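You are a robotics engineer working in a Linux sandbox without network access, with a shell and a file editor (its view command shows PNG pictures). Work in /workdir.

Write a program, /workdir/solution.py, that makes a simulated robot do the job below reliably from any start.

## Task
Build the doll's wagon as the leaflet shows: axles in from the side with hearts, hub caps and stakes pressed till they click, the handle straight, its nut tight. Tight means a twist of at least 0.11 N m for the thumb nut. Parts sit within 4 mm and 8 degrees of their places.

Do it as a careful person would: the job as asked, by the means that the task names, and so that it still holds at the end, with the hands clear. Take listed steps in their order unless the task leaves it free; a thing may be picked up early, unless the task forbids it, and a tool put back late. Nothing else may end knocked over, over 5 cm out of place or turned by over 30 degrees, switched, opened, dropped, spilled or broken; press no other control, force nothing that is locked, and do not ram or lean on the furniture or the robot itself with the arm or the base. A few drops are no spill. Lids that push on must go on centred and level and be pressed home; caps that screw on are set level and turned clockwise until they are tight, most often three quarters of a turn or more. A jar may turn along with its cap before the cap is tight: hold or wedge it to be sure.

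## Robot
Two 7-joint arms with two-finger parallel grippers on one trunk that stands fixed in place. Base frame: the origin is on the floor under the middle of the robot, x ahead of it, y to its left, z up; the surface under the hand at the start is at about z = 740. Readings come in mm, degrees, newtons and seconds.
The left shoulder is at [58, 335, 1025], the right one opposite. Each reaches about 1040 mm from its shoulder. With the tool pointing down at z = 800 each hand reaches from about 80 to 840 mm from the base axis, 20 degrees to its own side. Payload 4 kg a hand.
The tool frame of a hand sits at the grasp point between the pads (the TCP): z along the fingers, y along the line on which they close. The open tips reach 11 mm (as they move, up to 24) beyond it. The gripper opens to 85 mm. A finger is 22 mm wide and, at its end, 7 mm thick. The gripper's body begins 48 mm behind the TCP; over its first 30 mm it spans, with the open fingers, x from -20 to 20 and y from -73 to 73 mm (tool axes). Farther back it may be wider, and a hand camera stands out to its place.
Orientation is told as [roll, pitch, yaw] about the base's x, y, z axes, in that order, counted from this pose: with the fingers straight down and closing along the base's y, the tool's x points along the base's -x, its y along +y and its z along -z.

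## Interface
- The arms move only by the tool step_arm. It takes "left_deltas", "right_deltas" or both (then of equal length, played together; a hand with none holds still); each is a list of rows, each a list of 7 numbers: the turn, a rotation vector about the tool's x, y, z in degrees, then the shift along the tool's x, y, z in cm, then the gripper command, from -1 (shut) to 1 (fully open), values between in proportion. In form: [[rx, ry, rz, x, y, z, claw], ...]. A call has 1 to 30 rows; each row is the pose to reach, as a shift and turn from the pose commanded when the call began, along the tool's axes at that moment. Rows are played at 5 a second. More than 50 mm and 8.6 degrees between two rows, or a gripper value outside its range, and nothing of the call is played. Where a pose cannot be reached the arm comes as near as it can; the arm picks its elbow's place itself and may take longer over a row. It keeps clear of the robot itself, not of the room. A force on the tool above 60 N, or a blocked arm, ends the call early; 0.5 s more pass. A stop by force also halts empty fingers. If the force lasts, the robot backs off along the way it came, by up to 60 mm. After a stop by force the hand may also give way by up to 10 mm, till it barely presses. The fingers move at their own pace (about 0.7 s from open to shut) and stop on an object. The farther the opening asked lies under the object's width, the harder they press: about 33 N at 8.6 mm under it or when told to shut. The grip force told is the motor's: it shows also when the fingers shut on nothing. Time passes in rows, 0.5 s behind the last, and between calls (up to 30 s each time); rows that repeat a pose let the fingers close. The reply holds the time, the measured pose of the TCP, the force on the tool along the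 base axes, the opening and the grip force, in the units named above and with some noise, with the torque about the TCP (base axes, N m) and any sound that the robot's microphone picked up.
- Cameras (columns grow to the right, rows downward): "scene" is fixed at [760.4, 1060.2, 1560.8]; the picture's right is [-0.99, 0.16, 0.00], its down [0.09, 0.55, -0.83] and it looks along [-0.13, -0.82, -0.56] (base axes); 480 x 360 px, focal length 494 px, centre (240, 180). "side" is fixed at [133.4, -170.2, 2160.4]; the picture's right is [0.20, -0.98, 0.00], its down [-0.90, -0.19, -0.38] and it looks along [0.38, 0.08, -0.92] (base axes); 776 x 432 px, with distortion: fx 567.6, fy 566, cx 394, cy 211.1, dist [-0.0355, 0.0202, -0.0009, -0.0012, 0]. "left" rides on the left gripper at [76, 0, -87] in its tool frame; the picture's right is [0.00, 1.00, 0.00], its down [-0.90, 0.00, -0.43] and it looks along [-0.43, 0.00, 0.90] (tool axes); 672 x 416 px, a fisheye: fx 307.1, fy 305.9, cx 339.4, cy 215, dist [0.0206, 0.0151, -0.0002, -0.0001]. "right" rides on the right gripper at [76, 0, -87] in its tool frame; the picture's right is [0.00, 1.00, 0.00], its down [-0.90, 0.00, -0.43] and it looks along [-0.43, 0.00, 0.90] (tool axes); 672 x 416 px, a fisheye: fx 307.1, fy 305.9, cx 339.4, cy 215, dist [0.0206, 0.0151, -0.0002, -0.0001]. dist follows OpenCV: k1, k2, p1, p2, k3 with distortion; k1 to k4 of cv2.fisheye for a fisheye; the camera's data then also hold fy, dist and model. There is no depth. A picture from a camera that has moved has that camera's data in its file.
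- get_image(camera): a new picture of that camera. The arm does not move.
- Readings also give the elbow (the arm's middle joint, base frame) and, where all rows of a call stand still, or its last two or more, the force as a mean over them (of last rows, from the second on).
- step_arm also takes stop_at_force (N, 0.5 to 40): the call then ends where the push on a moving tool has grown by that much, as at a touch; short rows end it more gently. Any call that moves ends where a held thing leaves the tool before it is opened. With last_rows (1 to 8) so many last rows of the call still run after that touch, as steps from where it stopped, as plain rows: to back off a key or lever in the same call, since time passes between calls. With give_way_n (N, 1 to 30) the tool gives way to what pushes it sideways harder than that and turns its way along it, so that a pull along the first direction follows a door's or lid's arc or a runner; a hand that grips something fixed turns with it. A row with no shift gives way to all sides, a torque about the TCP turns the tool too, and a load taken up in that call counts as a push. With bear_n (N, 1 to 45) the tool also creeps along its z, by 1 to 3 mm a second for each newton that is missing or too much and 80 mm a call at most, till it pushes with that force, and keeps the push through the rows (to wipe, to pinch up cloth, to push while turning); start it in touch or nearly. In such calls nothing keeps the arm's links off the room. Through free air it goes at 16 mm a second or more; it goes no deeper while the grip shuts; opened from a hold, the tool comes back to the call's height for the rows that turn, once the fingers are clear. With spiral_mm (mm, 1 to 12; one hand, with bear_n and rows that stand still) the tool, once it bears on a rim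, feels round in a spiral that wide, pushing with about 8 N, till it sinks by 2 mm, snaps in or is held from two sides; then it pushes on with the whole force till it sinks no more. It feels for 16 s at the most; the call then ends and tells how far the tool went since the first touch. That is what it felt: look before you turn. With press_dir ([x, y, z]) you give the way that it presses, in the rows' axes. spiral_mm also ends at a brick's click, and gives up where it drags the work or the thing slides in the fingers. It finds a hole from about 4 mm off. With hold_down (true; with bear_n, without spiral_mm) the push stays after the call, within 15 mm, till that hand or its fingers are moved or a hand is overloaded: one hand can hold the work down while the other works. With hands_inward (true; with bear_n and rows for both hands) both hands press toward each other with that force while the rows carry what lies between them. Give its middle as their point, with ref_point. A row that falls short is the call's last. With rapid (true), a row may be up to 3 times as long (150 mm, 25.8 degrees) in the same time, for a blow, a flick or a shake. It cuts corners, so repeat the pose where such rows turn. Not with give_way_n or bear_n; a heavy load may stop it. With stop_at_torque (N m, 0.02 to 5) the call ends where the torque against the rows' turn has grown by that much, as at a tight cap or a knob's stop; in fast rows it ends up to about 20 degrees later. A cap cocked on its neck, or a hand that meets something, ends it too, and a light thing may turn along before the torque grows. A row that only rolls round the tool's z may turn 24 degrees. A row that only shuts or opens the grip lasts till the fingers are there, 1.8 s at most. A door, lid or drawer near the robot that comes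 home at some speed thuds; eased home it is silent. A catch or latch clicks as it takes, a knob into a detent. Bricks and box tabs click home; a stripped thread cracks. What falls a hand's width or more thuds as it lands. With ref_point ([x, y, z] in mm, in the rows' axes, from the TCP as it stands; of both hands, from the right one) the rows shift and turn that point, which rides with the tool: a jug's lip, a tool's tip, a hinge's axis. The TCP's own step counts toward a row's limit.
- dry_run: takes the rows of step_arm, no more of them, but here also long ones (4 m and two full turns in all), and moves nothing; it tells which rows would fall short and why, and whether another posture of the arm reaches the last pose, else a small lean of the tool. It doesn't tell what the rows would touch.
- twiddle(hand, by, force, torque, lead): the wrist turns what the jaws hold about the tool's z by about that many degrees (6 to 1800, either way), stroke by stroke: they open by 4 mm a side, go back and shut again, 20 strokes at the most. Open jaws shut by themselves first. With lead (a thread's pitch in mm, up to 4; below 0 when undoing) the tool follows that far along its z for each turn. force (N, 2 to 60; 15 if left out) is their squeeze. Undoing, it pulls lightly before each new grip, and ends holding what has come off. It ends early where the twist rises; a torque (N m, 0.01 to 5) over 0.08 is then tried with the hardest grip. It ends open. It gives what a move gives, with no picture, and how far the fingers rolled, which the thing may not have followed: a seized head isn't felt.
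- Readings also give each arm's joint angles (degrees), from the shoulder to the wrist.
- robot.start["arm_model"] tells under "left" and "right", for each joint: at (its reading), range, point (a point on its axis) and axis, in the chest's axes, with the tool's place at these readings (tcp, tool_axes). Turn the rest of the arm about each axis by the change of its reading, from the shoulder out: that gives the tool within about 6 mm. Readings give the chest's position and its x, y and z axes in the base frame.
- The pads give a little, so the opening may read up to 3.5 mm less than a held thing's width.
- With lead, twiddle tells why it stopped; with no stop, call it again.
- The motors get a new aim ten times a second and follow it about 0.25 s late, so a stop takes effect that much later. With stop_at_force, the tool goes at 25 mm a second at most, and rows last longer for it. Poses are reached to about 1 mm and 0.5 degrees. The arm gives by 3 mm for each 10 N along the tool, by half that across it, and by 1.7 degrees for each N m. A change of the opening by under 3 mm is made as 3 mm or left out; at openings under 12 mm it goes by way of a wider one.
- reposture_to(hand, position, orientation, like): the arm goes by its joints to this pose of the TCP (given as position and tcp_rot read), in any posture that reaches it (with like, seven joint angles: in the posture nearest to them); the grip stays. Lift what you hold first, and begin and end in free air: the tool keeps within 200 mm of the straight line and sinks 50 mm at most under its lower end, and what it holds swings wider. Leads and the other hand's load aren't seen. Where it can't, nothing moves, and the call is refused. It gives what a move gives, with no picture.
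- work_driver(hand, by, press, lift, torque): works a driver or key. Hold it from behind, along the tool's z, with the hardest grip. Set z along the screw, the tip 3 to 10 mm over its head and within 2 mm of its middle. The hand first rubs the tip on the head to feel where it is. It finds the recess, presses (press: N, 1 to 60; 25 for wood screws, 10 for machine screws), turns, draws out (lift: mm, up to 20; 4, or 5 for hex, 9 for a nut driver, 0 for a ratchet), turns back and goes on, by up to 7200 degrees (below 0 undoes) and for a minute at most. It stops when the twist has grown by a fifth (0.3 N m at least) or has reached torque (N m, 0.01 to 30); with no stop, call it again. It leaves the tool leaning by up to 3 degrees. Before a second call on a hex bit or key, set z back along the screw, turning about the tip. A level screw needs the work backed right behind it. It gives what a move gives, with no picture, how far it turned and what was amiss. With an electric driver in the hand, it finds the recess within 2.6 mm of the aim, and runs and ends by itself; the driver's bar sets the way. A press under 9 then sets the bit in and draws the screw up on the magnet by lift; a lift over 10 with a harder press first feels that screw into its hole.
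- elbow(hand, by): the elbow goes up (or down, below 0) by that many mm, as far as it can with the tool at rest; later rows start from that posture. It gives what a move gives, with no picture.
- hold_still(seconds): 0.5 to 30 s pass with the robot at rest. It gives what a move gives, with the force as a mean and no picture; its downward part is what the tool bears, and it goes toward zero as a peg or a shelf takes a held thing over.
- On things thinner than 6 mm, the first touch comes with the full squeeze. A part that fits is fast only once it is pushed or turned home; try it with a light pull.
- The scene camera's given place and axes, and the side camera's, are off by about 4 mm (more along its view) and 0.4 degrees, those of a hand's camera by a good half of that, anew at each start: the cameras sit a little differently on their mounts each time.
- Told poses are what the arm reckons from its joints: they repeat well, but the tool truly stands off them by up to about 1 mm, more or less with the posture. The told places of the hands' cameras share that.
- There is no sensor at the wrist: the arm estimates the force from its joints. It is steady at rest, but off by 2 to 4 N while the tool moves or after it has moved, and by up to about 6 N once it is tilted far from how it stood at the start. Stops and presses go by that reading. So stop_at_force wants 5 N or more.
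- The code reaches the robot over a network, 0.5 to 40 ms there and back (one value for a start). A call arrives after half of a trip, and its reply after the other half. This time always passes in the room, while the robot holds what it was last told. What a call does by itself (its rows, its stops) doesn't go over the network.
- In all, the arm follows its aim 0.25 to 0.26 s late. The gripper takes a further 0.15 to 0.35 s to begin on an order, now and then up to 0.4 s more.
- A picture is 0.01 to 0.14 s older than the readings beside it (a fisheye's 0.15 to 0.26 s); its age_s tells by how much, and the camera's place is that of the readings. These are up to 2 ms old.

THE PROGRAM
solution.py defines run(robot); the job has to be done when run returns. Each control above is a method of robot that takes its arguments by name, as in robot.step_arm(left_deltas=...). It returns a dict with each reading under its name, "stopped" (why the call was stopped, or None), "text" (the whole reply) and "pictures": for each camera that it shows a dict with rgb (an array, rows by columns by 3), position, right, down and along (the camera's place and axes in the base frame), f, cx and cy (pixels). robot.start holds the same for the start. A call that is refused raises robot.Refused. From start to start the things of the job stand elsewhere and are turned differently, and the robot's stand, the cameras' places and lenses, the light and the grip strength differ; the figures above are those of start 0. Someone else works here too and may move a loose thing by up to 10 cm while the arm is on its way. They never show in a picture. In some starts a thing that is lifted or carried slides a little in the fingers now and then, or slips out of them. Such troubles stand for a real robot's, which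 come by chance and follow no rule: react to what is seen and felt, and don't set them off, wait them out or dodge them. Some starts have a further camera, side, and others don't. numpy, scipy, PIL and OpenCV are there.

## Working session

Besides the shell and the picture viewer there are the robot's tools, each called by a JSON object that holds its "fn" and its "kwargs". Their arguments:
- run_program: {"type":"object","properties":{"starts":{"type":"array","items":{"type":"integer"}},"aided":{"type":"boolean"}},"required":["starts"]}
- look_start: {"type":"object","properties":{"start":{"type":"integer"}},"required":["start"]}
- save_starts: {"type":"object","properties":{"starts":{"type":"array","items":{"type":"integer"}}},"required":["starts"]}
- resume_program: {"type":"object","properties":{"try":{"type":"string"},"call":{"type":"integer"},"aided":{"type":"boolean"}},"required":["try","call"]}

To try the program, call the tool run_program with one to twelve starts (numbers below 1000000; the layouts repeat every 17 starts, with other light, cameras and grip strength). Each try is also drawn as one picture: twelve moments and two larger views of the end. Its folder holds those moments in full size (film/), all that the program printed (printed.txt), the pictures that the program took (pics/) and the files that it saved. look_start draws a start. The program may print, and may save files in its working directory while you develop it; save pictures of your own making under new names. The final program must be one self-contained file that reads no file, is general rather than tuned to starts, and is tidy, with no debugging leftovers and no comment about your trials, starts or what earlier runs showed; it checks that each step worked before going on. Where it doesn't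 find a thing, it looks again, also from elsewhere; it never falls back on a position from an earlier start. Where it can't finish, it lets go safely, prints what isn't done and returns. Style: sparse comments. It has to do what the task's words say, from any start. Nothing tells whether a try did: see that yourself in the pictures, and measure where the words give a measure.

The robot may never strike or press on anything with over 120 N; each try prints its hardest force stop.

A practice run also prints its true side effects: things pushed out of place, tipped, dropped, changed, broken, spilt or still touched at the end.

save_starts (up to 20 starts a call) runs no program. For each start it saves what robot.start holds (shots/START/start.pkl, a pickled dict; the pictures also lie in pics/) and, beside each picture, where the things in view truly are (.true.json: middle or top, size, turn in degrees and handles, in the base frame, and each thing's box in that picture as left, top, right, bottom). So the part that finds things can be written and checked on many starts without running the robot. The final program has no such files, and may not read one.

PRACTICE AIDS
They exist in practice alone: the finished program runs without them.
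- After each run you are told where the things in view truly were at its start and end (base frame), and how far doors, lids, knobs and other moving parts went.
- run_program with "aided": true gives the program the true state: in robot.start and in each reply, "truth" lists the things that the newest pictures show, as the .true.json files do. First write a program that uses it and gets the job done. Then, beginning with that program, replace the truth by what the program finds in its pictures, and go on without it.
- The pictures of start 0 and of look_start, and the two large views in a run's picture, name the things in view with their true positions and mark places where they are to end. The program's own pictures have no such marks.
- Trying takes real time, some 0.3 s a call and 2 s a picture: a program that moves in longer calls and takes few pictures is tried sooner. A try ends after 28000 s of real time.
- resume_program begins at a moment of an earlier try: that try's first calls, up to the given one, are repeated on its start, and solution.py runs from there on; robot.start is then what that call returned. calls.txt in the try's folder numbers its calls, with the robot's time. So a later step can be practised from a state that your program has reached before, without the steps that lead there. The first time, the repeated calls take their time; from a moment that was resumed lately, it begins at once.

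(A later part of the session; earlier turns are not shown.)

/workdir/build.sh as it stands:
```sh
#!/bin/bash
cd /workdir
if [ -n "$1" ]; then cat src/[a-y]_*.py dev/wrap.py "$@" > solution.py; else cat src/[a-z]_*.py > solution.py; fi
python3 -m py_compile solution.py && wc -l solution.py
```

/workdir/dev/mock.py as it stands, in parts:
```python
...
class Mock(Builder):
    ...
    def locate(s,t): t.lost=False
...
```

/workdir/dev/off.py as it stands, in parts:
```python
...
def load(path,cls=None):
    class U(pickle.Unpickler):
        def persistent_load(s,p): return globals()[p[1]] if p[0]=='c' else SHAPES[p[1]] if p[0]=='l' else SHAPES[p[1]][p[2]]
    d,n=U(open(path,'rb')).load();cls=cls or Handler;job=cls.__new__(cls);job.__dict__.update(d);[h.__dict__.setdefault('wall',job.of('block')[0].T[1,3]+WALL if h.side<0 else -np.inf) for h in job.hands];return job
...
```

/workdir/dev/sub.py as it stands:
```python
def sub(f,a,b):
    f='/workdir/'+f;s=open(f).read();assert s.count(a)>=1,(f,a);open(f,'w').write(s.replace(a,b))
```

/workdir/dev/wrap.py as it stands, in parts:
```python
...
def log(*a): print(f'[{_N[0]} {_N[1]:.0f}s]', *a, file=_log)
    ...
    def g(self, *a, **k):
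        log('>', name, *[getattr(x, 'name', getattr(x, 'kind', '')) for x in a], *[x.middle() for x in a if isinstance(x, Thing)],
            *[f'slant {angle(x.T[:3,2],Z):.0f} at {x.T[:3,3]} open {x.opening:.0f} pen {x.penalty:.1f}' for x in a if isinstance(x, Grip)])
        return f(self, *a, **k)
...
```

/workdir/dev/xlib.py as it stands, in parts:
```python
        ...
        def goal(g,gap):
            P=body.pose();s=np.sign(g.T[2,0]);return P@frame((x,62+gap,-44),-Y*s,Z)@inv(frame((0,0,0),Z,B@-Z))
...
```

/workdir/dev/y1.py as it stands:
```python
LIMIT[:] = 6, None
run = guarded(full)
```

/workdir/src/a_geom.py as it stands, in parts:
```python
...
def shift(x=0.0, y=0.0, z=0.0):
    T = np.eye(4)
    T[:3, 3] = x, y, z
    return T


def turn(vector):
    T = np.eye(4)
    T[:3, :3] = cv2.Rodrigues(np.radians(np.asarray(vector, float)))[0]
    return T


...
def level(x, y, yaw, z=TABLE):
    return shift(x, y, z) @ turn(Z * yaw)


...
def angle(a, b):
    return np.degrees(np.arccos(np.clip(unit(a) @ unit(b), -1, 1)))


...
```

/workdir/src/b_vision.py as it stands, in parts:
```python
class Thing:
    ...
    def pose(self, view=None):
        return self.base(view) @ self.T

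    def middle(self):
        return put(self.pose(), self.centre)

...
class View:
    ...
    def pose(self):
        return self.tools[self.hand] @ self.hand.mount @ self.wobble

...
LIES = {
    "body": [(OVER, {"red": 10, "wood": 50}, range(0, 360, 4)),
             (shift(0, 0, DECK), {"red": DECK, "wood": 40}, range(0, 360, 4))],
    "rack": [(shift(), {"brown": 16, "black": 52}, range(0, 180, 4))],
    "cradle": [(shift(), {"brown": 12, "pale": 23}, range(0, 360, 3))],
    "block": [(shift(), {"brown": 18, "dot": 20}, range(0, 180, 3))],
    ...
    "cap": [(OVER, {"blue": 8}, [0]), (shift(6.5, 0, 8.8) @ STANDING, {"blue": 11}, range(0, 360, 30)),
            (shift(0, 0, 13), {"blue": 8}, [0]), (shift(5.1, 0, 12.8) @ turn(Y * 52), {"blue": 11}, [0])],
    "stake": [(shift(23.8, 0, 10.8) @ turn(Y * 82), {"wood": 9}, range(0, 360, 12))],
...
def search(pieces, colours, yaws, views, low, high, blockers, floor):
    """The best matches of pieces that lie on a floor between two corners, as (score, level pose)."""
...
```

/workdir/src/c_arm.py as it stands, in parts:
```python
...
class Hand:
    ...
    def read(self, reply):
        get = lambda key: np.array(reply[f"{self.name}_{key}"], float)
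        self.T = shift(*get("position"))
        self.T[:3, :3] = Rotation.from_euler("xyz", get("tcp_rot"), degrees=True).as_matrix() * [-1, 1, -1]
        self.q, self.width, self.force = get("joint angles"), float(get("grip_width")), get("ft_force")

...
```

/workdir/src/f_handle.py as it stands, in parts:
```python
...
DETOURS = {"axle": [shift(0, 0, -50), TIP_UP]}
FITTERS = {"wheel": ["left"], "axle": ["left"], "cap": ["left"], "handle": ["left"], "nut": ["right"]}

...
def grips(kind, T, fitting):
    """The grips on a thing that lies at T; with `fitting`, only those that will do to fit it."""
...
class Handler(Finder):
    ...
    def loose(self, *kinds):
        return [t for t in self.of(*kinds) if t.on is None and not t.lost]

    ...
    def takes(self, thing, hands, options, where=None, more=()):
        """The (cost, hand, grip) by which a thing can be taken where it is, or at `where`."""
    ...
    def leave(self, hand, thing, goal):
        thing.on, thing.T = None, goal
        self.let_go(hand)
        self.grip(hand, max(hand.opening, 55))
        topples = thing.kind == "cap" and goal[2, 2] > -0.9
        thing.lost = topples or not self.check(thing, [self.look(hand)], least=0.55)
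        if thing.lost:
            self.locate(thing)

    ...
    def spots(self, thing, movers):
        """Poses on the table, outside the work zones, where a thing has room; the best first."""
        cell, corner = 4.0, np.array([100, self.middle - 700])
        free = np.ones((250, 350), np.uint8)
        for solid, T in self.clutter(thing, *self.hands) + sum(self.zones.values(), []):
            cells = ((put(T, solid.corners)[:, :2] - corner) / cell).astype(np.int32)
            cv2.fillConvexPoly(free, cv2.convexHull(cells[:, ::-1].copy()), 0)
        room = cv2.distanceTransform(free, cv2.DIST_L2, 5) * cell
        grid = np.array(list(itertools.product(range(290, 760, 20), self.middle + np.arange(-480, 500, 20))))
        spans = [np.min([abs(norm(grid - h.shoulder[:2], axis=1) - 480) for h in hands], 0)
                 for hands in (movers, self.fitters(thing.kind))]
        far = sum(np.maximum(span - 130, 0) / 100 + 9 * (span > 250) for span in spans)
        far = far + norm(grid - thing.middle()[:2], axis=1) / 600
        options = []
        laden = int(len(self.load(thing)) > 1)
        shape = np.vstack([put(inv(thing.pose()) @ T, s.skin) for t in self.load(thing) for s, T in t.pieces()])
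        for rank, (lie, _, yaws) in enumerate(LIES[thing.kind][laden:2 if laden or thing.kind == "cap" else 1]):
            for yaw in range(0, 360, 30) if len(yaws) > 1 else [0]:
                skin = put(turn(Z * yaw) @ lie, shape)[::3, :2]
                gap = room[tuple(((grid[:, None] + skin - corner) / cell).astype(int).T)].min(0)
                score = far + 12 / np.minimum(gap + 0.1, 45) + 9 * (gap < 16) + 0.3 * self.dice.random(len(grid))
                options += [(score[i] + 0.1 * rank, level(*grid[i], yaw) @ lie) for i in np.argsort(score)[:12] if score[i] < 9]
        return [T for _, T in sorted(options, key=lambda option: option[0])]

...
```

```bash
cd /workdir && sed -n 91,140p dev/mock.py | cut -c1-240
```

```text
    def recognise(s,*a): return True
    def locate(s,t): t.lost=False
    def press(s,ways,most): s.clicks+=1;s.t+=6;return True
    def move_aside(s,t):
        if s.relays>16: raise SystemError('relays '+s.step+t.kind)
        s.relays+=1;super().move_aside(t)
    def tidy_up(s):
        s.fails=getattr(s,'fails',0)+1
        if s.fails>2: raise SystemError('fails')
        super().tidy_up()
    def steps(s):
        for x in super().steps():
            if s.step!=x[0] and x[0] in('second front wheel','rear left stake','last check'): s.ims.append(topmap(s.things+s.fixed[1:],s.name+' '+x[0]))
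            s.step=x[0];yield x
if __name__=='__main__':
    ims=[]
    for a in sys.argv[1:]:
        n,_,seed=a.partition('.')
        job=Mock(glob.glob(f'/workdir/runs/03[67]_start{n}/mark_survey.pkl')[0],int(seed or 0));t0=time.time();job.name=a
        print('=====',a)
        try:
            job.choose_places();print({k:(*map(int,P[:2,3].round()),round(heading(P[:3,0]))) for k,P in job.places.items()})
            job.build()
        except Exception: print(traceback.format_exc()[-(1 if 'SystemError' in traceback.format_exc() else 8)*50:]);job.ims=[topmap(job.things+job.fixed[1:],a,1,job.left.pieces()+job.right.pieces())];pickle.dump([(t.kind,t.pose(),t.propped)
        print('\n'.join(job.notes[:14]));print(a,'left',len(list(job.steps())),'relays',job.relays,'sim',round(job.t),'cpu',round(time.time()-t0));ims+=job.ims[:2];sys.stdout.flush()
    if ims: sheet(ims,f'/workdir/v/m{a}.png',W=1900)
```

```bash
cd /workdir && H=30 W=170 ./tr 052_start2022 558 9999; python3 - <<'E'
exec(open('dev/sub.py').read())
sub('src/b_vision.py','''            (shift(0, 0, 13), {"blue": 8}, [0]), (shift(5.1, 0, 12.8) @ turn(Y * 52), {"blue": 11}, [0])],''','''            (shift(5.1, 0, 12.8) @ turn(Y * 52), {"blue": 11}, (0, 180)), (shift(0, 0, 13), {"blue": 8}, [0])],''')
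sub('src/f_handle.py','''enumerate(LIES[thing.kind][laden:2 if laden or thing.kind == "cap" else 1]):''','''enumerate(LIES[thing.kind][laden:3 if thing.kind == "cap" else laden + 1]):''')
E
export OMP_NUM_THREADS=1 && (V=1 LIE=3 timeout 500 python3 -u dev/t_lies.py 051_start2023 cap 'rear hub cap' 8 > /tmp/l_a.txt 2>&1 &
V=1 LIE=3 timeout 500 python3 -u dev/t_lies.py 051_start2024 cap 'front hub cap' 8 5 > /tmp/l_b.txt 2>&1; wait); tail /tmp/l_[ab].txt
```

```text
558 > locate cap [802.4 390.4 746.6]
579 fit#75 recognise cap ok moved [3.9 1.6 2.3] at [806.4 392. 748.9] 
579 STEP rear hub cap
582 fit#76 see_body body on - q=0.80 ok moved [0.4 0.1 0. ] [ 0. -0. 0.] 
582 > take left cap [806.4 392. 748.9] slant 143 at [-16.3 0. 7.1] open 32 pen 0.2
587 fit#78 reach cap on - q=0.96 ok moved [-0. 0.1 -0. ] [ 0. -0. -0.3] 
592 > set_down left cap [805.8 391.7 809.4]
604 > locate cap [649.9 189.7 748.8]
628 fit#79 recognise cap ok moved [-0.1 -0.1 -0. ] at [649.8 189.6 748.8] 
628 > take left cap [649.8 189.6 748.8] slant 90 at [ 17. 0. -11.5] open 32 pen 0.2
636 fit#81 reach cap on - q=0.74 ok moved [-1.2 -0.7 0. ] [-0. 0. -0.4] 
641 > present left cap [648. 189.1 809.1]
651 fit#83 in_hand cap 2 snug final [-1.3 0.1 -0.5] q=0.94/1.00 gain 2 snug [-1.2 0.1 -0.5] slid [-5.8 0. 4.8] 2.0 was now 
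651 > push_home right 
663 > insert left cap [551.5 -37.6 806.3]
669 fit#84 sits cap on body q=1.00 ok moved [-0.2 2.6 -0.7] [ 0.6 0. -0.1] 
674 > press 
681 STEP turning the wagon over
==> /tmp/l_a.txt <==
682 -177 2 14
310 312 2 13
861 314 2 9
814 -390 3 21
405 357 2 15
375 184 2 17
669 -75 2 14
713 -70 2 12
cap 3 2 (HANDS 3 ['slip_on1808', 'insert1653'] le) 2 (HANDS 3 ['slip_on1808', 'insert1653'] le) 2 (HANDS 3 ['slip_on1808', 'insert1653'] le) 3 (HANDS 3 ['slip_on1808', 'insert1653'] le) 2 (HANDS 3 ['slip_on1808', 'insert1653'] le) 2 (HANDS 3 ['slip_on1808', 'insert1653'] le) 2 (HANDS 3 ['slip_on1808', 'insert1653'] le) 2 (HIT right block -3 ['reach1293', 'grip75)

==> /tmp/l_b.txt <==
783 307 2 9
471 -371 2 16
545 -379 2 18
561 457 [561,457 r5 x5 the cap cannot be taken] 9
706 -365 2 18
463 372 [463,372 r5 x5 the cap cannot be taken] 40
708 363 2 10
837 365 2 6
cap 3 2 (HANDS 3 ['slip_on1808', 'insert1653'] le) 2 2 [561,457 r5 x5 the cap cannot be taken] 2 (HANDS 3 ['slip_on1808', 'insert1653'] le) [463,372 r5 x5 the cap cannot be taken] 2 (HANDS 3 ['slip_on1808', 'insert1653'] le) 2 (HANDS 3 ['slip_on1808', 'insert1653'] le)
```

```bash
cd /workdir && export OMP_NUM_THREADS=1 && ( (V=1 LIE=1 timeout 270 python3 -u dev/t_lies.py 051_start2023 nut 'thumb nut' 8; V=1 LIE=1 timeout 280 python3 -u dev/t_lies.py 051_start2023 'short rail' 'front rail' 8) > /tmp/l_a.txt 2>&1 &
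(V=1 LIE=0 timeout 270 python3 -u dev/t_lies.py 051_start2024 wheel 'second rear wheel' 8 5; V=1 LIE=1 timeout 280 python3 -u dev/t_lies.py 051_start2024 'long rail' 'left rail' 8 ) > /tmp/l_b.txt 2>&1; wait); cut -c1-150 /tmp/l_[ab].txt
```

```text
682 -177 [682,-177 r5 x5 the nut cannot be taken] 44
310 312 [310,312 r5 x5 the nut cannot be taken] 77
664 237 [664,237 r5 x5 the nut cannot be taken] 97
861 314 [861,314 r5 x5 the nut cannot be taken] 42
814 -390 [814,-390 r5 x5 the nut cannot be taken] 2
310 312 [310,312 r5 x5 the short rail cannot be taken] 38
664 237 [664,237 r5 x5 the short rail cannot be taken] 38
861 314 [861,314 r5 x5 the short rail cannot be taken] 1
814 -390 [814,-390 r5 x5 the short rail cannot be taken] 1
405 357 [405,357 r5 x5 the short rail cannot be taken] 52
375 184 [375,184 r5 x5 the short rail cannot be taken] 60
515 94 [515,94 r6 x5 the short rail cannot be taken] 69
783 307 0 2
471 -371 0 2
545 -379 0 2
706 -365 0 2
708 363 0 2
837 365 0 2
724 -419 1 12
604 36 0 3
wheel 0 0 0 0 0 0 0 1 0
682 -177 [682,-177 r7 x5 the long rail cannot be taken] 56
310 312 [310,312 r5 x5 the long rail cannot be taken] 36
861 314 [861,314 r5 x5 the long rail cannot be taken] 1
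814 -390 [814,-390 r7 x5 the long rail cannot be taken] 5
375 184 [375,184 r5 x5 the long rail cannot be taken] 68
515 94 [515,94 r6 x5 the long rail cannot be taken] 86
```

```bash
cd /workdir && python3 - <<'E'
exec(open('dev/sub.py').read())
sub('src/f_handle.py','''enumerate(LIES[thing.kind][laden:3 if thing.kind == "cap" else laden + 1]):''','''enumerate([LIES[thing.kind][laden]] + TOPPLING.get(thing.kind, [])):''')
sub('src/f_handle.py','''FITTERS = {''','''# A cap or nut that has fallen the wrong way up is let go aslant.
TOPPLING = {"cap": LIES["cap"][1:3], "nut": [(shift(-3.5, 0, 5.5) @ turn(Y * 30), {}, (0, 180))]}
FITTERS = {''')
sub('src/f_handle.py','''        topples = thing.kind == "cap" and goal[2, 2] > -0.9
''','''        topples = thing.kind in TOPPLING and abs(goal[2, 2]) < 0.9
''')
s=open('dev/mock.py').read()
s=s.replace("    def locate(s,t): t.lost=False","    def locate(s,t):\n        t.lost=False\n        if t.kind=='nut' and .5<abs(t.T[2,2])<.9: t.T=level(*t.middle()[:2],0)")
open('dev/mock.py','w').write(s)
E
export OMP_NUM_THREADS=1 && ( (V=1 LIE=1 timeout 400 python3 -u dev/t_lies.py 051_start2023 nut 'thumb nut' 8) > /tmp/l_a.txt 2>&1 &
(V=1 LIE=1 timeout 400 python3 -u dev/t_lies.py 051_start2024 nut 'thumb nut' 8 5 ) > /tmp/l_b.txt 2>&1; wait); cut -c1-150 /tmp/l_[ab].txt; grep -h "TROUBLE something slipped" -B40 runs/0[45]*/log.txt | grep -E "> take|TROUBLE something" | grep -B1 TROUBLE | grep -o "take [a-z]* [a-z ]*" | sort | uniq -c
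```

```text
682 -177 1 7
310 312 1 7
664 237 1 11
861 314 1 7
814 -390 [814,-390 r5 x5 the nut cannot be taken] 2
405 357 1 8
480 -40 2 7
375 184 1 15
nut 1 1 1 1 1 [814,-390 r5 x5 the nut cannot be taken] 1 2 1
783 307 1 7
471 -371 1 11
545 -379 1 5
706 -365 1 6
463 372 1 3
708 363 1 7
837 365 1 7
724 -419 1 5
nut 1 1 1 1 1 1 1 1 1
     11 take left axle  
      1 take left body  
      1 take left cap  
      2 take left handle  
      1 take left nut  
      5 take left stake  
      3 take left wheel  
      2 take right handle  
      1 take right long rail  
      3 take right short rail  
      4 take right stake  
```

```bash
cd /workdir && grep -n "def rep" -A14 dev/off.py | cut -c1-260; cat > /tmp/t.py <<'E'
exec(open("/workdir/dev/mock.py").read().rsplit("if __name__",1)[0])
job=Mock.__new__(Mock);job.__dict__.update(load('runs/051_start2023/mark_1107.pkl').__dict__)
t=job.loose('nut')[0]
print(job.middle)
for yaw in range(0,180,20):
    t.T=level(814,job.middle-390,yaw)@LIES['nut'][1][0]
    tk=list(job.takes(t,job.hands,grips('nut',t.pose(),False)))
    print(yaw,len(tk),sorted({round(angle(( t.pose()@g.twin@g.T)[:3,2],-Z)) for c,h,g in tk}))
E
python3 /tmp/t.py
```

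```text
74:def rep(job,t,fit=False,n=6):
75-  for h in job.hands:
76-    rows=[]
77-    for g in grips(t.kind,t.pose(),fit):
78-        P=t.pose()@g.twin@g.stages()[0][1]
79-        q,s=h.posture(P,1)
80-        if s>=1: continue
81-        pc=h.pieces(P,g.opening,q)
82-        gaps={o.kind+str(i):round(separation(pc,o.pieces(),12),1) for i,o in enumerate(job.things+[TOP]) }
83-        gaps.update({'room%d'%i:round(separation(pc,[p],12),1) for i,p in enumerate(job.fixed[1].pieces())})
84-        gaps={k:float(v) for k,v in gaps.items() if v<1}
85-        rows.append((min(gaps.values(),default=1),round(g.penalty,1),g.width,g.opening,round(angle(P[:3,2],-Z)),round(heading(P[:3,2])),round(s,2),gaps))
86-    print(h.name,t.kind,t.middle(),t.pose()[:3,2],len(rows))
87-    for r in sorted(rows,key=lambda r:-r[0])[:n]: print('  ',r)
-88.24833560739535
0 48 [15, 25, 30, 53, 60]
20 40 [15, 25, 30, 35]
40 16 [15]
60 0 []
80 0 []
100 32 [35, 45, 53, 60]
120 64 [15, 25, 30, 35, 45, 53, 60]
140 64 [15, 25, 30, 35, 45, 53, 60]
160 48 [15, 25, 30, 53, 60]
```

```bash
cd /workdir && W=200 timeout 500 ./mk 5 11 | grep -v "HIT right wheel"; ./build.sh dev/y1.py
```

```text
{'axles': (470, -170, 0), 'wheels': (490, -150, 180), 'upright': (500, -120, 80)}
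5 left 0 relays 7 sim 1963 cpu 52
{'axles': (490, -170, 0), 'wheels': (490, -130, 180), 'upright': (460, -220, 80)}
11 left 0 relays 4 sim 1874 cpu 46
2260 solution.py
```

{"fn": "run_program", "kwargs": {"starts": [2039,2040,2041,2042,2043,2044,2045,2046]}}

```text
start 2039: the program ran to its end; ended at 2594 s after 1286 calls; force stops 0; side effects: none; picture: runs/055_start2039/film.png
truly, at the start (base frame, mm): doll wagon body middle [621.0, -39.0, 768.0], turned 99.0 degrees; wagon axle middle [644.0, 296.0, 761.0], turned -179.0 degrees; wagon wheel middle [504.0, 309.0, 774.0], turned -122.0 degrees; wagon wheel middle [461.0, 242.0, 774.0], turned -122.0 degrees; wagon axle middle [688.0, 297.0, 761.0], turned -179.0 degrees; wagon wheel middle [551.0, 280.0, 774.0], turned -122.0 degrees; wagon wheel middle [509.0, 212.0, 774.0], turned -122.0 degrees; long side rail middle [627.0, -352.0, 745.0], turned 0.0 degrees; short end rail middle [742.0, -255.0, 745.0], turned -101.0 degrees; long side rail middle [550.0, -477.0, 745.0], turned -51.0 degrees; short end rail middle [745.0, -492.0, 745.0], turned -82.0 degrees; wagon handle middle [503.0, -267.0, 744.0], turned 8.0 degrees; hub cap middle [817.0, 360.0, 746.0], turned -169.0 degrees; hub cap middle [463.0, -19.0, 746.0], turned 96.0 degrees; corner stake middle [480.0, -59.0, 748.0], turned 85.0 degrees; corner stake middle [526.0, -300.0, 748.0], turned -154.0 degrees
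truly, at the end (base frame, mm): doll wagon body middle [512.0, -94.0, 782.0], turned 79.0 degrees; wagon axle middle [494.0, -191.0, 767.0], turned 79.0 degrees; wagon wheel middle [431.0, -178.0, 768.0], turned -102.0 degrees; wagon wheel middle [555.0, -203.0, 768.0], turned -101.0 degrees; wagon axle middle [518.0, -70.0, 767.0], turned 79.0 degrees; wagon wheel middle [454.0, -57.0, 768.0], turned -101.0 degrees; wagon wheel middle [578.0, -82.0, 768.0], turned 78.0 degrees; long side rail middle [546.0, -138.0, 827.0], turned 79.0 degrees; short end rail middle [488.0, -215.0, 837.0], turned -12.0 degrees; long side rail middle [465.0, -121.0, 827.0], turned -101.0 degrees; short end rail middle [523.0, -44.0, 837.0], turned 169.0 degrees; wagon handle middle [541.0, 50.0, 784.0], turned 80.0 degrees; hub cap middle [416.0, -175.0, 767.0], turned 50.0 degrees; hub cap middle [441.0, -54.0, 767.0], turned 79.0 degrees; corner stake middle [447.0, -207.0, 826.0], turned 48.0 degrees; corner stake middle [530.0, -223.0, 826.0], turned 94.0 degrees
left: [] 2571

start 2040: the program ran to its end; ended at 2766 s after 1379 calls; force stops 0; side effects: none; picture: runs/055_start2040/film.png
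truly, at the start (base frame, mm): doll wagon body middle [614.0, -65.0, 768.0], turned 93.0 degrees; wagon axle middle [657.0, 260.0, 761.0], turned -174.0 degrees; wagon wheel middle [468.0, 244.0, 774.0], turned -74.0 degrees; wagon wheel middle [491.0, 167.0, 774.0], turned -74.0 degrees; wagon axle middle [701.0, 264.0, 761.0], turned -174.0 degrees; wagon wheel middle [522.0, 260.0, 774.0], turned -74.0 degrees; wagon wheel middle [544.0, 183.0, 774.0], turned -74.0 degrees; long side rail middle [481.0, -11.0, 745.0], turned 82.0 degrees; short end rail middle [764.0, -351.0, 745.0], turned 170.0 degrees; long side rail middle [535.0, -422.0, 745.0], turned 41.0 degrees; short end rail middle [796.0, -465.0, 745.0], turned 66.0 degrees; wagon handle middle [627.0, -286.0, 744.0], turned -21.0 degrees; hub cap middle [792.0, 281.0, 746.0], turned -40.0 degrees; hub cap middle [789.0, 204.0, 746.0], turned 96.0 degrees; corner stake middle [659.0, 120.0, 748.0], turned -23.0 degrees; corner stake middle [495.0, -134.0, 748.0], turned -82.0 degrees
truly, at the end (base frame, mm): doll wagon body middle [492.0, -117.0, 782.0], turned 80.0 degrees; wagon axle middle [476.0, -213.0, 767.0], turned -100.0 degrees; wagon wheel middle [537.0, -224.0, 768.0], turned 80.0 degrees; wagon wheel middle [412.0, -201.0, 768.0], turned -101.0 degrees; wagon axle middle [498.0, -92.0, 767.0], turned 79.0 degrees; wagon wheel middle [558.0, -103.0, 768.0], turned 79.0 degrees; wagon wheel middle [435.0, -80.0, 768.0], turned 79.0 degrees; long side rail middle [527.0, -160.0, 827.0], turned 79.0 degrees; short end rail middle [470.0, -237.0, 837.0], turned 169.0 degrees; long side rail middle [445.0, -144.0, 827.0], turned 79.0 degrees; short end rail middle [502.0, -67.0, 837.0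], turned 169.0 degrees; wagon handle middle [518.0, 28.0, 784.0], turned 81.0 degrees; hub cap middle [421.0, -77.0, 767.0], turned -101.0 degrees; hub cap middle [398.0, -199.0, 767.0], turned 80.0 degrees; corner stake middle [429.0, -230.0, 826.0], turned -85.0 degrees; corner stake middle [460.0, -59.0, 826.0], turned -176.0 degrees
second front wheel: something slipped from the left hand
second rear wheel: something slipped from the left hand
rear left stake: something slipped from the right hand
left: [] 2740

start 2041: the program ran to its end; ended at 15 s after 7 calls; force stops 0; side effects: none; picture: runs/055_start2041/film.png
truly, at the start (base frame, mm): doll wagon body middle [597.0, 20.0, 768.0], turned 89.0 degrees; wagon axle middle [670.0, 280.0, 761.0], turned 145.0 degrees; wagon wheel middle [490.0, 409.0, 774.0], turned -79.0 degrees; wagon wheel middle [505.0, 331.0, 774.0], turned -79.0 degrees; wagon axle middle [706.0, 255.0, 761.0], turned 145.0 degrees; wagon wheel middle [545.0, 420.0, 774.0], turned -79.0 degrees; wagon wheel middle [560.0, 342.0, 774.0], turned -79.0 degrees; long side rail middle [583.0, -206.0, 745.0], turned -164.0 degrees; short end rail middle [755.0, -287.0, 745.0], turned -91.0 degrees; long side rail middle [637.0, -397.0, 745.0], turned 87.0 degrees; short end rail middle [476.0, -309.0, 745.0], turned -179.0 degrees; wagon handle middle [871.0, -280.0, 744.0], turned 64.0 degrees; hub cap middle [805.0, 355.0, 746.0], turned -116.0 degrees; hub cap middle [691.0, -5.0, 746.0], turned -49.0 degrees; corner stake middle [674.0, -160.0, 748.0], turned -121.0 degrees; corner stake middle [699.0, -251.0, 748.0], turned 141.0 degrees
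truly, at the end (base frame, mm): doll wagon body middle [597.0, 20.0, 768.0], turned 89.0 degrees; wagon axle middle [670.0, 280.0, 761.0], turned 145.0 degrees; wagon wheel middle [490.0, 409.0, 774.0], turned -79.0 degrees; wagon wheel middle [505.0, 331.0, 774.0], turned -79.0 degrees; wagon axle middle [706.0, 255.0, 761.0], turned 145.0 degrees; wagon wheel middle [545.0, 420.0, 774.0], turned -79.0 degrees; wagon wheel middle [560.0, 342.0, 774.0], turned -79.0 degrees; long side rail middle [583.0, -206.0, 745.0], turned -164.0 degrees; short end rail middle [755.0, -287.0, 745.0], turned -91.0 degrees; long side rail middle [637.0, -397.0, 745.0], turned 87.0 degrees; short end rail middle [476.0, -309.0, 745.0], turned -179.0 degrees; wagon handle middle [871.0, -280.0, 744.0], turned 64.0 degrees; hub cap middle [805.0, 355.0, 746.0], turned -116.0 degrees; hub cap middle [691.0, -5.0, 746.0], turned -49.0 degrees; corner stake middle [674.0, -160.0, 748.0], turned -121.0 degrees; corner stake middle [699.0, -251.0, 748.0], turned 141.0 degrees
, TABLE]), 380, [(yaw * h.side, 0)])
                           ~~~~~~~~~~~~^^^^^^^^^^^^^^^^^^^^^^^^^^^^^^^^^^^^^^^^^^^^^^^^^^^^^^^^^^^^^^^^^^^^
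  File "solution.py", line 888, in look_at
    self.travel(hand, T)
    ~~~~~~~~~~~^^^^^^^^^
  File "solution.py", line 840, in travel
    raise Trouble(f"stopped on the way: {stopped}")
<run_path>.Trouble: stopped on the way: stopped in row 8 (right hand): the arm was blocked (upper arm on something outside); the commanded pose is now the measured one

start 2042: the program ran to its end; ended at 2651 s after 1374 calls; force stops 0; side effects: none; picture: runs/055_start2042/film.png
truly, at the start (base frame, mm): doll wagon body middle [644.0, 26.0, 768.0], turned 86.0 degrees; wagon axle middle [674.0, 298.0, 761.0], turned -180.0 degrees; wagon wheel middle [562.0, 301.0, 774.0], turned -90.0 degrees; wagon wheel middle [562.0, 221.0, 774.0], turned -90.0 degrees; wagon axle middle [718.0, 298.0, 761.0], turned -180.0 degrees; wagon wheel middle [618.0, 301.0, 774.0], turned -90.0 degrees; wagon wheel middle [618.0, 221.0, 774.0], turned -90.0 degrees; long side rail middle [583.0, -295.0, 745.0], turned -1.0 degrees; short end rail middle [749.0, -216.0, 745.0], turned -95.0 degrees; long side rail middle [534.0, -416.0, 745.0], turned 56.0 degrees; short end rail middle [743.0, -356.0, 745.0], turned -113.0 degrees; wagon handle middle [500.0, -13.0, 744.0], turned -111.0 degrees; hub cap middle [763.0, 109.0, 746.0], turned -143.0 degrees; hub cap middle [610.0, -199.0, 746.0], turned 157.0 degrees; corner stake middle [760.0, 328.0, 748.0], turned 153.0 degrees; corner stake middle [542.0, -177.0, 748.0], turned -93.0 degrees
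truly, at the end (base frame, mm): doll wagon body middle [514.0, -66.0, 782.0], turned 78.0 degrees; wagon axle middle [520.0, -41.0, 767.0], turned 78.0 degrees; wagon wheel middle [581.0, -54.0, 768.0], turned -102.0 degrees; wagon wheel middle [433.0, -150.0, 768.0], turned -102.0 degrees; wagon axle middle [497.0, -163.0, 767.0], turned 78.0 degrees; wagon wheel middle [556.0, -175.0, 768.0], turned -101.0 degrees; wagon wheel middle [456.0, -27.0, 768.0], turned -102.0 degrees; long side rail middle [548.0, -111.0, 827.0], turned -102.0 degrees; short end rail middle [525.0, -17.0, 837.0], turned -12.0 degrees; long side rail middle [466.0, -92.0, 827.0], turned 78.0 degrees; short end rail middle [489.0, -186.0, 837.0], turned 168.0 degrees; wagon handle middle [543.0, 79.0, 784.0], turned 81.0 degrees; hub cap middle [419.0, -147.0, 767.0], turned -102.0 degrees; corner stake middle [448.0, -178.0, 826.0], turned 77.0 degrees; corner stake middle [531.0, -195.0, 826.0], turned -101.0 degrees; corner stake middle [566.0, -25.0, 826.0], turned -54.0 degrees
thumb nut: the wagon is not where it was
left: [] 2627

start 2043: the program ran to its end; ended at 2958 s after 1879 calls; force stops 0; side effects: none; picture: runs/055_start2043/film.png
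truly, at the start (base frame, mm): doll wagon body middle [605.0, 49.0, 768.0], turned 90.0 degrees; wagon axle middle [700.0, 371.0, 761.0], turned -175.0 degrees; wagon wheel middle [501.0, 398.0, 774.0], turned -103.0 degrees; wagon wheel middle [484.0, 320.0, 774.0], turned -103.0 degrees; wagon axle middle [744.0, 375.0, 761.0], turned -175.0 degrees; wagon wheel middle [556.0, 386.0, 774.0], turned -103.0 degrees; wagon wheel middle [538.0, 308.0, 774.0], turned -103.0 degrees; long side rail middle [540.0, -224.0, 745.0], turned 8.0 degrees; short end rail middle [651.0, -372.0, 745.0], turned -147.0 degrees; long side rail middle [554.0, -300.0, 745.0], turned 178.0 degrees; short end rail middle [706.0, -192.0, 745.0], turned 61.0 degrees; wagon handle middle [416.0, 49.0, 744.0], turned 28.0 degrees; hub cap middle [689.0, 163.0, 746.0], turned -18.0 degrees; hub cap middle [506.0, 198.0, 746.0], turned -82.0 degrees; corner stake middle [691.0, 228.0, 748.0], turned -6.0 degrees; corner stake middle [438.0, 179.0, 748.0], turned 131.0 degrees
truly, at the end (base frame, mm): doll wagon body middle [510.0, -101.0, 782.0], turned 80.0 degrees; wagon axle middle [515.0, -75.0, 767.0], turned 80.0 degrees; wagon wheel middle [554.0, -207.0, 768.0], turned 80.0 degrees; wagon wheel middle [429.0, -184.0, 768.0], turned -100.0 degrees; wagon axle middle [492.0, -196.0, 767.0], turned -100.0 degrees; wagon wheel middle [576.0, -86.0, 768.0], turned 80.0 degrees; wagon wheel middle [451.0, -64.0, 768.0], turned -100.0 degrees; long side rail middle [480.0, -129.0, 821.0], turned 79.0 degrees; short end rail middle [651.0, -372.0, 745.0], turned -147.0 degrees; long side rail middle [545.0, -143.0, 827.0], turned 79.0 degrees; short end rail middle [706.0, -192.0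, 745.0], turned 61.0 degrees; wagon handle middle [416.0, 49.0, 744.0], turned 28.0 degrees; hub cap middle [415.0, -182.0, 767.0], turned 80.0 degrees; hub cap middle [437.0, -62.0, 767.0], turned -100.0 degrees; corner stake middle [478.0, -43.0, 826.0], turned -26.0 degrees; corner stake middle [447.0, -214.0, 826.0], turned 49.0 degrees
left rail: something slipped from the right hand
left rail: the long rail is nowhere to be seen
left rail: the long rail is nowhere to be seen
left rail: the long rail is nowhere to be seen
left rail: the long rail is nowhere to be seen
left rail: the long rail is nowhere to be seen
left rail: the long rail is nowhere to be seen
halt troubles 2958

start 2044: the program ran to its end; ended at 2639 s after 1324 calls; force stops 0; side effects: none; picture: runs/055_start2044/film.png
truly, at the start (base frame, mm): doll wagon body middle [598.0, -77.0, 768.0], turned 90.0 degrees; wagon axle middle [729.0, 286.0, 761.0], turned 166.0 degrees; wagon wheel middle [466.0, 310.0, 774.0], turned -66.0 degrees; wagon wheel middle [499.0, 237.0, 774.0], turned -66.0 degrees; wagon axle middle [772.0, 275.0, 761.0], turned 166.0 degrees; wagon wheel middle [517.0, 333.0, 774.0], turned -66.0 degrees; wagon wheel middle [550.0, 260.0, 774.0], turned -66.0 degrees; long side rail middle [578.0, -317.0, 745.0], turned 9.0 degrees; short end rail middle [797.0, -365.0, 745.0], turned -82.0 degrees; long side rail middle [591.0, -526.0, 745.0], turned 29.0 degrees; short end rail middle [738.0, -322.0, 745.0], turned -97.0 degrees; wagon handle middle [439.0, -148.0, 744.0], turned 125.0 degrees; hub cap middle [588.0, 122.0, 746.0], turned -61.0 degrees; hub cap middle [436.0, 75.0, 746.0], turned -166.0 degrees; corner stake middle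 [752.0, 130.0, 748.0], turned 15.0 degrees; corner stake middle [467.0, -144.0, 752.0], turned -4.0 degrees
truly, at the end (base frame, mm): doll wagon body middle [492.0, -114.0, 782.0], turned 79.0 degrees; wagon axle middle [499.0, -90.0, 767.0], turned 79.0 degrees; wagon wheel middle [411.0, -199.0, 768.0], turned 79.0 degrees; wagon wheel middle [536.0, -222.0, 768.0], turned 80.0 degrees; wagon axle middle [476.0, -211.0, 767.0], turned -101.0 degrees; wagon wheel middle [435.0, -77.0, 768.0], turned 79.0 degrees; wagon wheel middle [557.0, -101.0, 768.0], turned 79.0 degrees; long side rail middle [445.0, -141.0, 827.0], turned 79.0 degrees; short end rail middle [502.0, -64.0, 837.0], turned -11.0 degrees; long side rail middle [527.0, -157.0, 827.0], turned -101.0 degrees; short end rail middle [470.0, -234.0, 837.0], turned -10.0 degrees; wagon handle middle [518.0, 31.0, 784.0], turned 81.0 degrees; hub cap middle [398.0, -196.0, 767.0], turned -101.0 degrees; hub cap middle [421.0, -75.0, 767.0], turned 79.0 degrees; corner stake middle [542.0, -72.0, 826.0], turned 95.0 degrees; corner stake middle [511.0, -243.0, 826.0], turned 94.0 degrees
left: [] 2614

start 2045: the program ran to its end; ended at 2634 s after 1324 calls; force stops 0; side effects: none; picture: runs/055_start2045/film.png
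truly, at the start (base frame, mm): doll wagon body middle [605.0, -51.0, 768.0], turned 90.0 degrees; wagon axle middle [749.0, 267.0, 761.0], turned -178.0 degrees; wagon wheel middle [487.0, 293.0, 774.0], turned -84.0 degrees; wagon wheel middle [495.0, 214.0, 774.0], turned -84.0 degrees; wagon axle middle [793.0, 268.0, 761.0], turned -178.0 degrees; wagon wheel middle [543.0, 299.0, 774.0], turned -84.0 degrees; wagon wheel middle [550.0, 219.0, 774.0], turned -84.0 degrees; long side rail middle [602.0, -350.0, 745.0], turned -3.0 degrees; short end rail middle [467.0, -173.0, 745.0], turned -138.0 degrees; long side rail middle [608.0, -462.0, 745.0], turned -148.0 degrees; short end rail middle [809.0, -360.0, 745.0], turned 2.0 degrees; wagon handle middle [657.0, -232.0, 744.0], turned -4.0 degrees; hub cap middle [342.0, 69.0, 746.0], turned 155.0 degrees; hub cap middle [612.0, 120.0, 746.0], turned -139.0 degrees; corner stake middle [491.0, 85.0, 748.0], turned -146.0 degrees; corner stake middle [506.0, -283.0, 748.0], turned 35.0 degrees
truly, at the end (base frame, mm): doll wagon body middle [509.0, -78.0, 782.0], turned 78.0 degrees; wagon axle middle [517.0, -53.0, 767.0], turned 78.0 degrees; wagon wheel middle [428.0, -160.0, 768.0], turned -103.0 degrees; wagon wheel middle [551.0, -187.0, 768.0], turned 79.0 degrees; wagon axle middle [491.0, -174.0, 767.0], turned -102.0 degrees; wagon wheel middle [453.0, -40.0, 768.0], turned -102.0 degrees; wagon wheel middle [575.0, -66.0, 768.0], turned 78.0 degrees; long side rail middle [461.0, -105.0, 827.0], turned -102.0 degrees; short end rail middle [484.0, -198.0, 837.0], turned 169.0 degrees; long side rail middle [543.0, -122.0, 827.0], turned 78.0 degrees; short end rail middle [520.0, -28.0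, 837.0], turned 168.0 degrees; wagon handle middle [539.0, 67.0, 784.0], turned 80.0 degrees; hub cap middle [414.0, -158.0, 767.0], turned -102.0 degrees; hub cap middle [440.0, -37.0, 767.0], turned -102.0 degrees; corner stake middle [526.0, -207.0, 826.0], turned -87.0 degrees; corner stake middle [561.0, -36.0, 826.0], turned -57.0 degrees
front axle: the fingers missed the body
left: [] 2610

start 2046: the program ran to its end; ended at 2611 s after 1306 calls; force stops 0; side effects: none; picture: runs/055_start2046/film.png
truly, at the start (base frame, mm): doll wagon body middle [617.0, -167.0, 768.0], turned 91.0 degrees; wagon axle middle [694.0, 229.0, 761.0], turned 157.0 degrees; wagon wheel middle [537.0, 240.0, 774.0], turned -96.0 degrees; wagon wheel middle [529.0, 161.0, 774.0], turned -96.0 degrees; wagon axle middle [734.0, 212.0, 761.0], turned 157.0 degrees; wagon wheel middle [593.0, 235.0, 774.0], turned -96.0 degrees; wagon wheel middle [585.0, 155.0, 774.0], turned -96.0 degrees; long side rail middle [431.0, -368.0, 745.0], turned -12.0 degrees; short end rail middle [733.0, -552.0, 745.0], turned -117.0 degrees; long side rail middle [447.0, -506.0, 745.0], turned 143.0 degrees; short end rail middle [766.0, -437.0, 745.0], turned -164.0 degrees; wagon handle middle [466.0, -62.0, 744.0], turned 99.0 degrees; hub cap middle [662.0, 19.0, 746.0], turned -62.0 degrees; hub cap middle [803.0, 171.0, 746.0], turned -102.0 degrees; corner stake middle [595.0, 5.0, 748.0], turned 147.0 degrees; corner stake middle [551.0, -402.0, 748.0], turned 18.0 degrees
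truly, at the end (base frame, mm): doll wagon body middle [491.0, -110.0, 782.0], turned 80.0 degrees; wagon axle middle [498.0, -85.0, 767.0], turned 80.0 degrees; wagon wheel middle [557.0, -95.0, 768.0], turned -100.0 degrees; wagon wheel middle [412.0, -195.0, 768.0], turned -101.0 degrees; wagon axle middle [476.0, -206.0, 767.0], turned -100.0 degrees; wagon wheel middle [537.0, -217.0, 768.0], turned -99.0 degrees; wagon wheel middle [434.0, -73.0, 768.0], turned -101.0 degrees; long side rail middle [444.0, -137.0, 827.0], turned 80.0 degrees; short end rail middle [501.0, -59.0, 837.0], turned -10.0 degrees; long side rail middle [527.0, -152.0, 827.0], turned 80.0 degrees; short end rail middle [471.0, -230.0, 837.0], turned -10.0 degrees; wagon handle middle [517.0, 35.0, 784.0], turned 81.0 degrees; hub cap middle [420.0, -71.0, 767.0], turned 80.0 degrees; hub cap middle [398.0, -193.0, 767.0], turned -100.0 degrees; corner stake middle [429.0, -224.0, 826.0], turned 49.0 degrees; corner stake middle [542.0, -66.0, 826.0], turned -114.0 degrees
front left stake: something slipped from the left hand
thumb nut: the fingers missed the nut
left: [] 2588
```

```bash
cd /workdir && cut -c1-260 runs/055_start2041/log.txt | head -12; grep -l leant runs/055*/log.txt; for d in runs/04[679]* runs/05[145]*; do python3 - "$d" <<'E'
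import sys,re
d=sys.argv[1]
L=open(d+'/log.txt').read()
q=re.findall(r'^\[(\d+) \d+s\]\s+(step_|repos) r .*? q \[([^\]]*)\]',L,re.M)[:2]
if int(d.split('start')[1])%17==1: print(d,q)
E
done
```

```text
[1 3s]     step_ r 11 [ 369.6 -360.3  999.3] w 85.2 F [ 0.9  1.9 -0.7] q [-61  10 -62 111   9  65 132]   
[2 6s]     step_ l 12 [ 618.9   14.2 1004. ] w 85.2 F [ 0.8  1.7 -0.1] q [ 24  53 -22  33  17  96 114]   
[5 10s]     step_ l 11 [ 557.6  342.8 1029.5] w 85.2 F [ 0.2  0.  -0.5] q [-12  29 -21  74  13  80 128]   
[6 12s]     step_ l 10 [ 330.5  500.  1000.4] w 85.2 F [ 0.9  0.5 -1.6] q [-43   5 -12 110   1  64 145]   
[7 15s]     step_ r 8 [ 509.4 -297.6 1029.9] w 85.2 F [-2.4  0.7  0.1] q [-34  28 -52  84  15  75 123]  {'the right upper arm leant on something, up to 42 N': '', 'hardest press of base, trunk or arm so far': '31 N', 'stops so far': 1, 'stopped in row 8 (right
[7 15s] TROUBLE stopped on the way: stopped in row 8 (right hand): the arm was blocked (upper arm on something outside); the commanded pose is now the measured one ['full:2254', 'survey:1085', 'find_block:1075', 'look_at:888', 'travel:840']
[7 15s] Traceback (most recent call last):
  File "solution.py", line 2196, in run
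    try: f(robot)
         ~^^^^^^^
  File "solution.py", line 2254, in full
    job = Builder(robot); job.survey(); mark(job, 'survey')
runs/055_start2041/log.txt
runs/046_start2007 [('1', 'step_', '-43   6 -40 111   4  64 141'), ('6', 'step_', '  6  46 -34  52  24  88 118')]
runs/051_start2024 [('1', 'step_', '-34   5 -31 111   3  64 142'), ('7', 'step_', '-18  26 -32  82   9  75 130')]
runs/055_start2041 [('1', 'step_', '-61  10 -62 111   9  65 132'), ('7', 'step_', '-34  28 -52  84  15  75 123')]
```

View /workdir/runs/055_start2043/film.png

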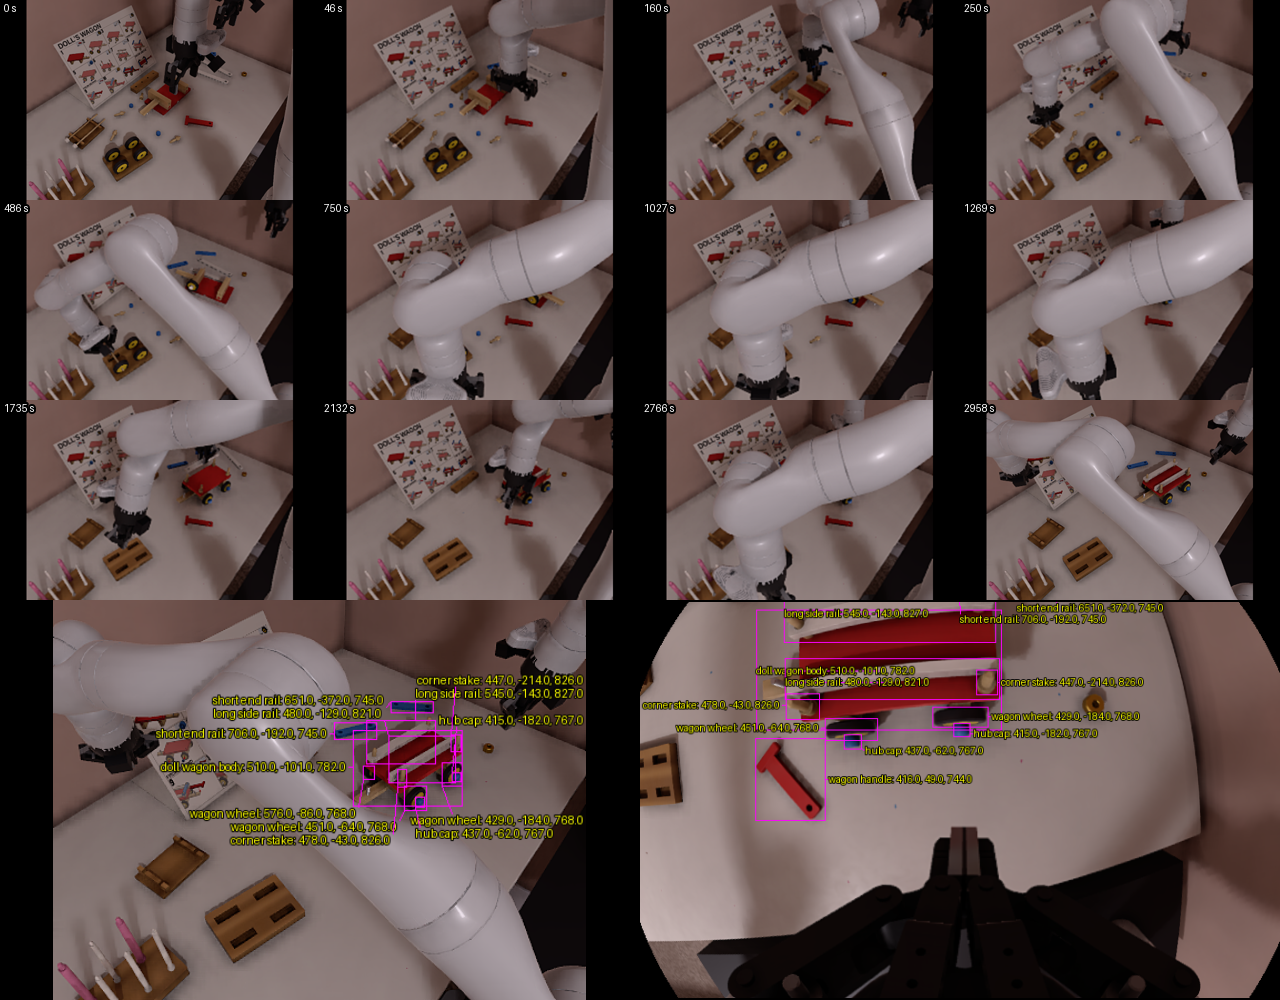

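```bash
cd /workdir && python3 - <<'E'
import re,glob
for f in sorted(glob.glob('runs/04[679]*/log.txt')+glob.glob('runs/05[145]*/log.txt')):
    L=open(f).read().split('\n');k=None;pos=None
    for i,l in enumerate(L):
        m=re.search(r'> take \w+ ([a-z ]+?) +\[ *([-\d.]+) +([-\d.]+)',l)
        if m: k=m.group(1);p0=(float(m.group(2)),float(m.group(3)));n0=l.split()[0]
        if 'TROUBLE something slipped' in l:
            m=re.search(r'step_ \w \d+ \[ *([-\d.]+) +([-\d.]+) +([-\d.]+)',L[i-1])
            print(f[5:18],k,int(l.split()[0][1:])-int(n0[1:]),[re.sub(r':\d+','',x) for x in re.findall(r"'(\w+:\d+)'",l)][:4:],m and [round(float(m.group(1))-p0[0]),round(float(m.group(2))-p0[1]),m.group(3)])
E
```

```text
046_start2002 stake 11 ['move_aside', 'g', 'set_down', 'travel'] [-84, -5, '814.4']
046_start2003 handle 13 ['g', 'present', 'both_views', 'travel'] [6, 41, '925.6']
046_start2004 long rail 13 ['move_aside', 'g', 'set_down', 'travel'] [-56, 28, '819.6']
046_start2005 stake 9 ['take', 'lift', 'line', 'lines'] [-8, -4, '823.2']
047_start2009 stake 16 ['g', 'present', 'both_views', 'travel'] [7, 23, '884.']
047_start2009 short rail 15 ['g', 'present', 'both_views', 'travel'] [-73, 81, '892.']
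047_start2013 stake 10 ['take', 'lift', 'line', 'lines'] [6, 8, '790.5']
049_start2018 axle 13 ['both_views', 'travel', 'park', 'travel'] [-323, -563, '999.3']
049_start2018 body 16 ['stage', 'g', 'set_down', 'travel'] [-44, 0, '844.7']
049_start2021 axle 11 ['fit_axle', 'wheel_on_axle', 'both_views', 'travel'] [-1, 11, '840.9']
051_start2022 cap 16 ['take', 'lift', 'line', 'lines'] [-4, -8, '821.2']
051_start2023 nut 12 ['take', 'lift', 'line', 'lines'] [-1, -1, '812.4']
051_start2025 handle 18 ['move_aside', 'g', 'set_down', 'travel'] [-82, 35, '816.4']
051_start2027 axle 12 ['take', 'lift', 'line', 'lines'] [-2, 10, '807.1']
051_start2028 wheel 15 ['present', 'both_views', 'look_at', 'travel'] [-115, -648, '999.8']
051_start2028 handle 13 ['take', 'lift', 'line', 'lines'] [0, 42, '808.']
051_start2032 stake 14 ['g', 'present', 'both_views', 'travel'] [-14, 18, '844.3']
054_start2031 short rail 17 ['g', 'present', 'both_views', 'travel'] [-178, 286, '914.2']
054_start2037 stake 14 ['both_views', 'travel', 'park', 'travel'] [-162, -341, '977.7']
054_start2037 short rail 25 ['move_aside', 'g', 'set_down', 'travel'] [-159, -26, '809.9']
054_start2038 wheel 15 ['g', 'present', 'both_views', 'travel'] [68, -297, '818.3']
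054_start2038 stake 19 ['g', 'present', 'both_views', 'travel'] [15, 3, '849.3']
055_start2040 wheel 15 ['present', 'both_views', 'look_at', 'travel'] [-173, -540, '999.6']
055_start2040 wheel 12 ['g', 'present', 'both_views', 'travel'] [59, -180, '820.2']
055_start2040 stake 17 ['g', 'present', 'both_views', 'travel'] [-63, -192, '866.9']
055_start2043 long rail 18 ['g', 'present', 'both_views', 'travel'] [-62, 301, '958.6']
055_start2046 stake 19 ['g', 'present', 'both_views', 'travel'] [8, -122, '850.4']
```

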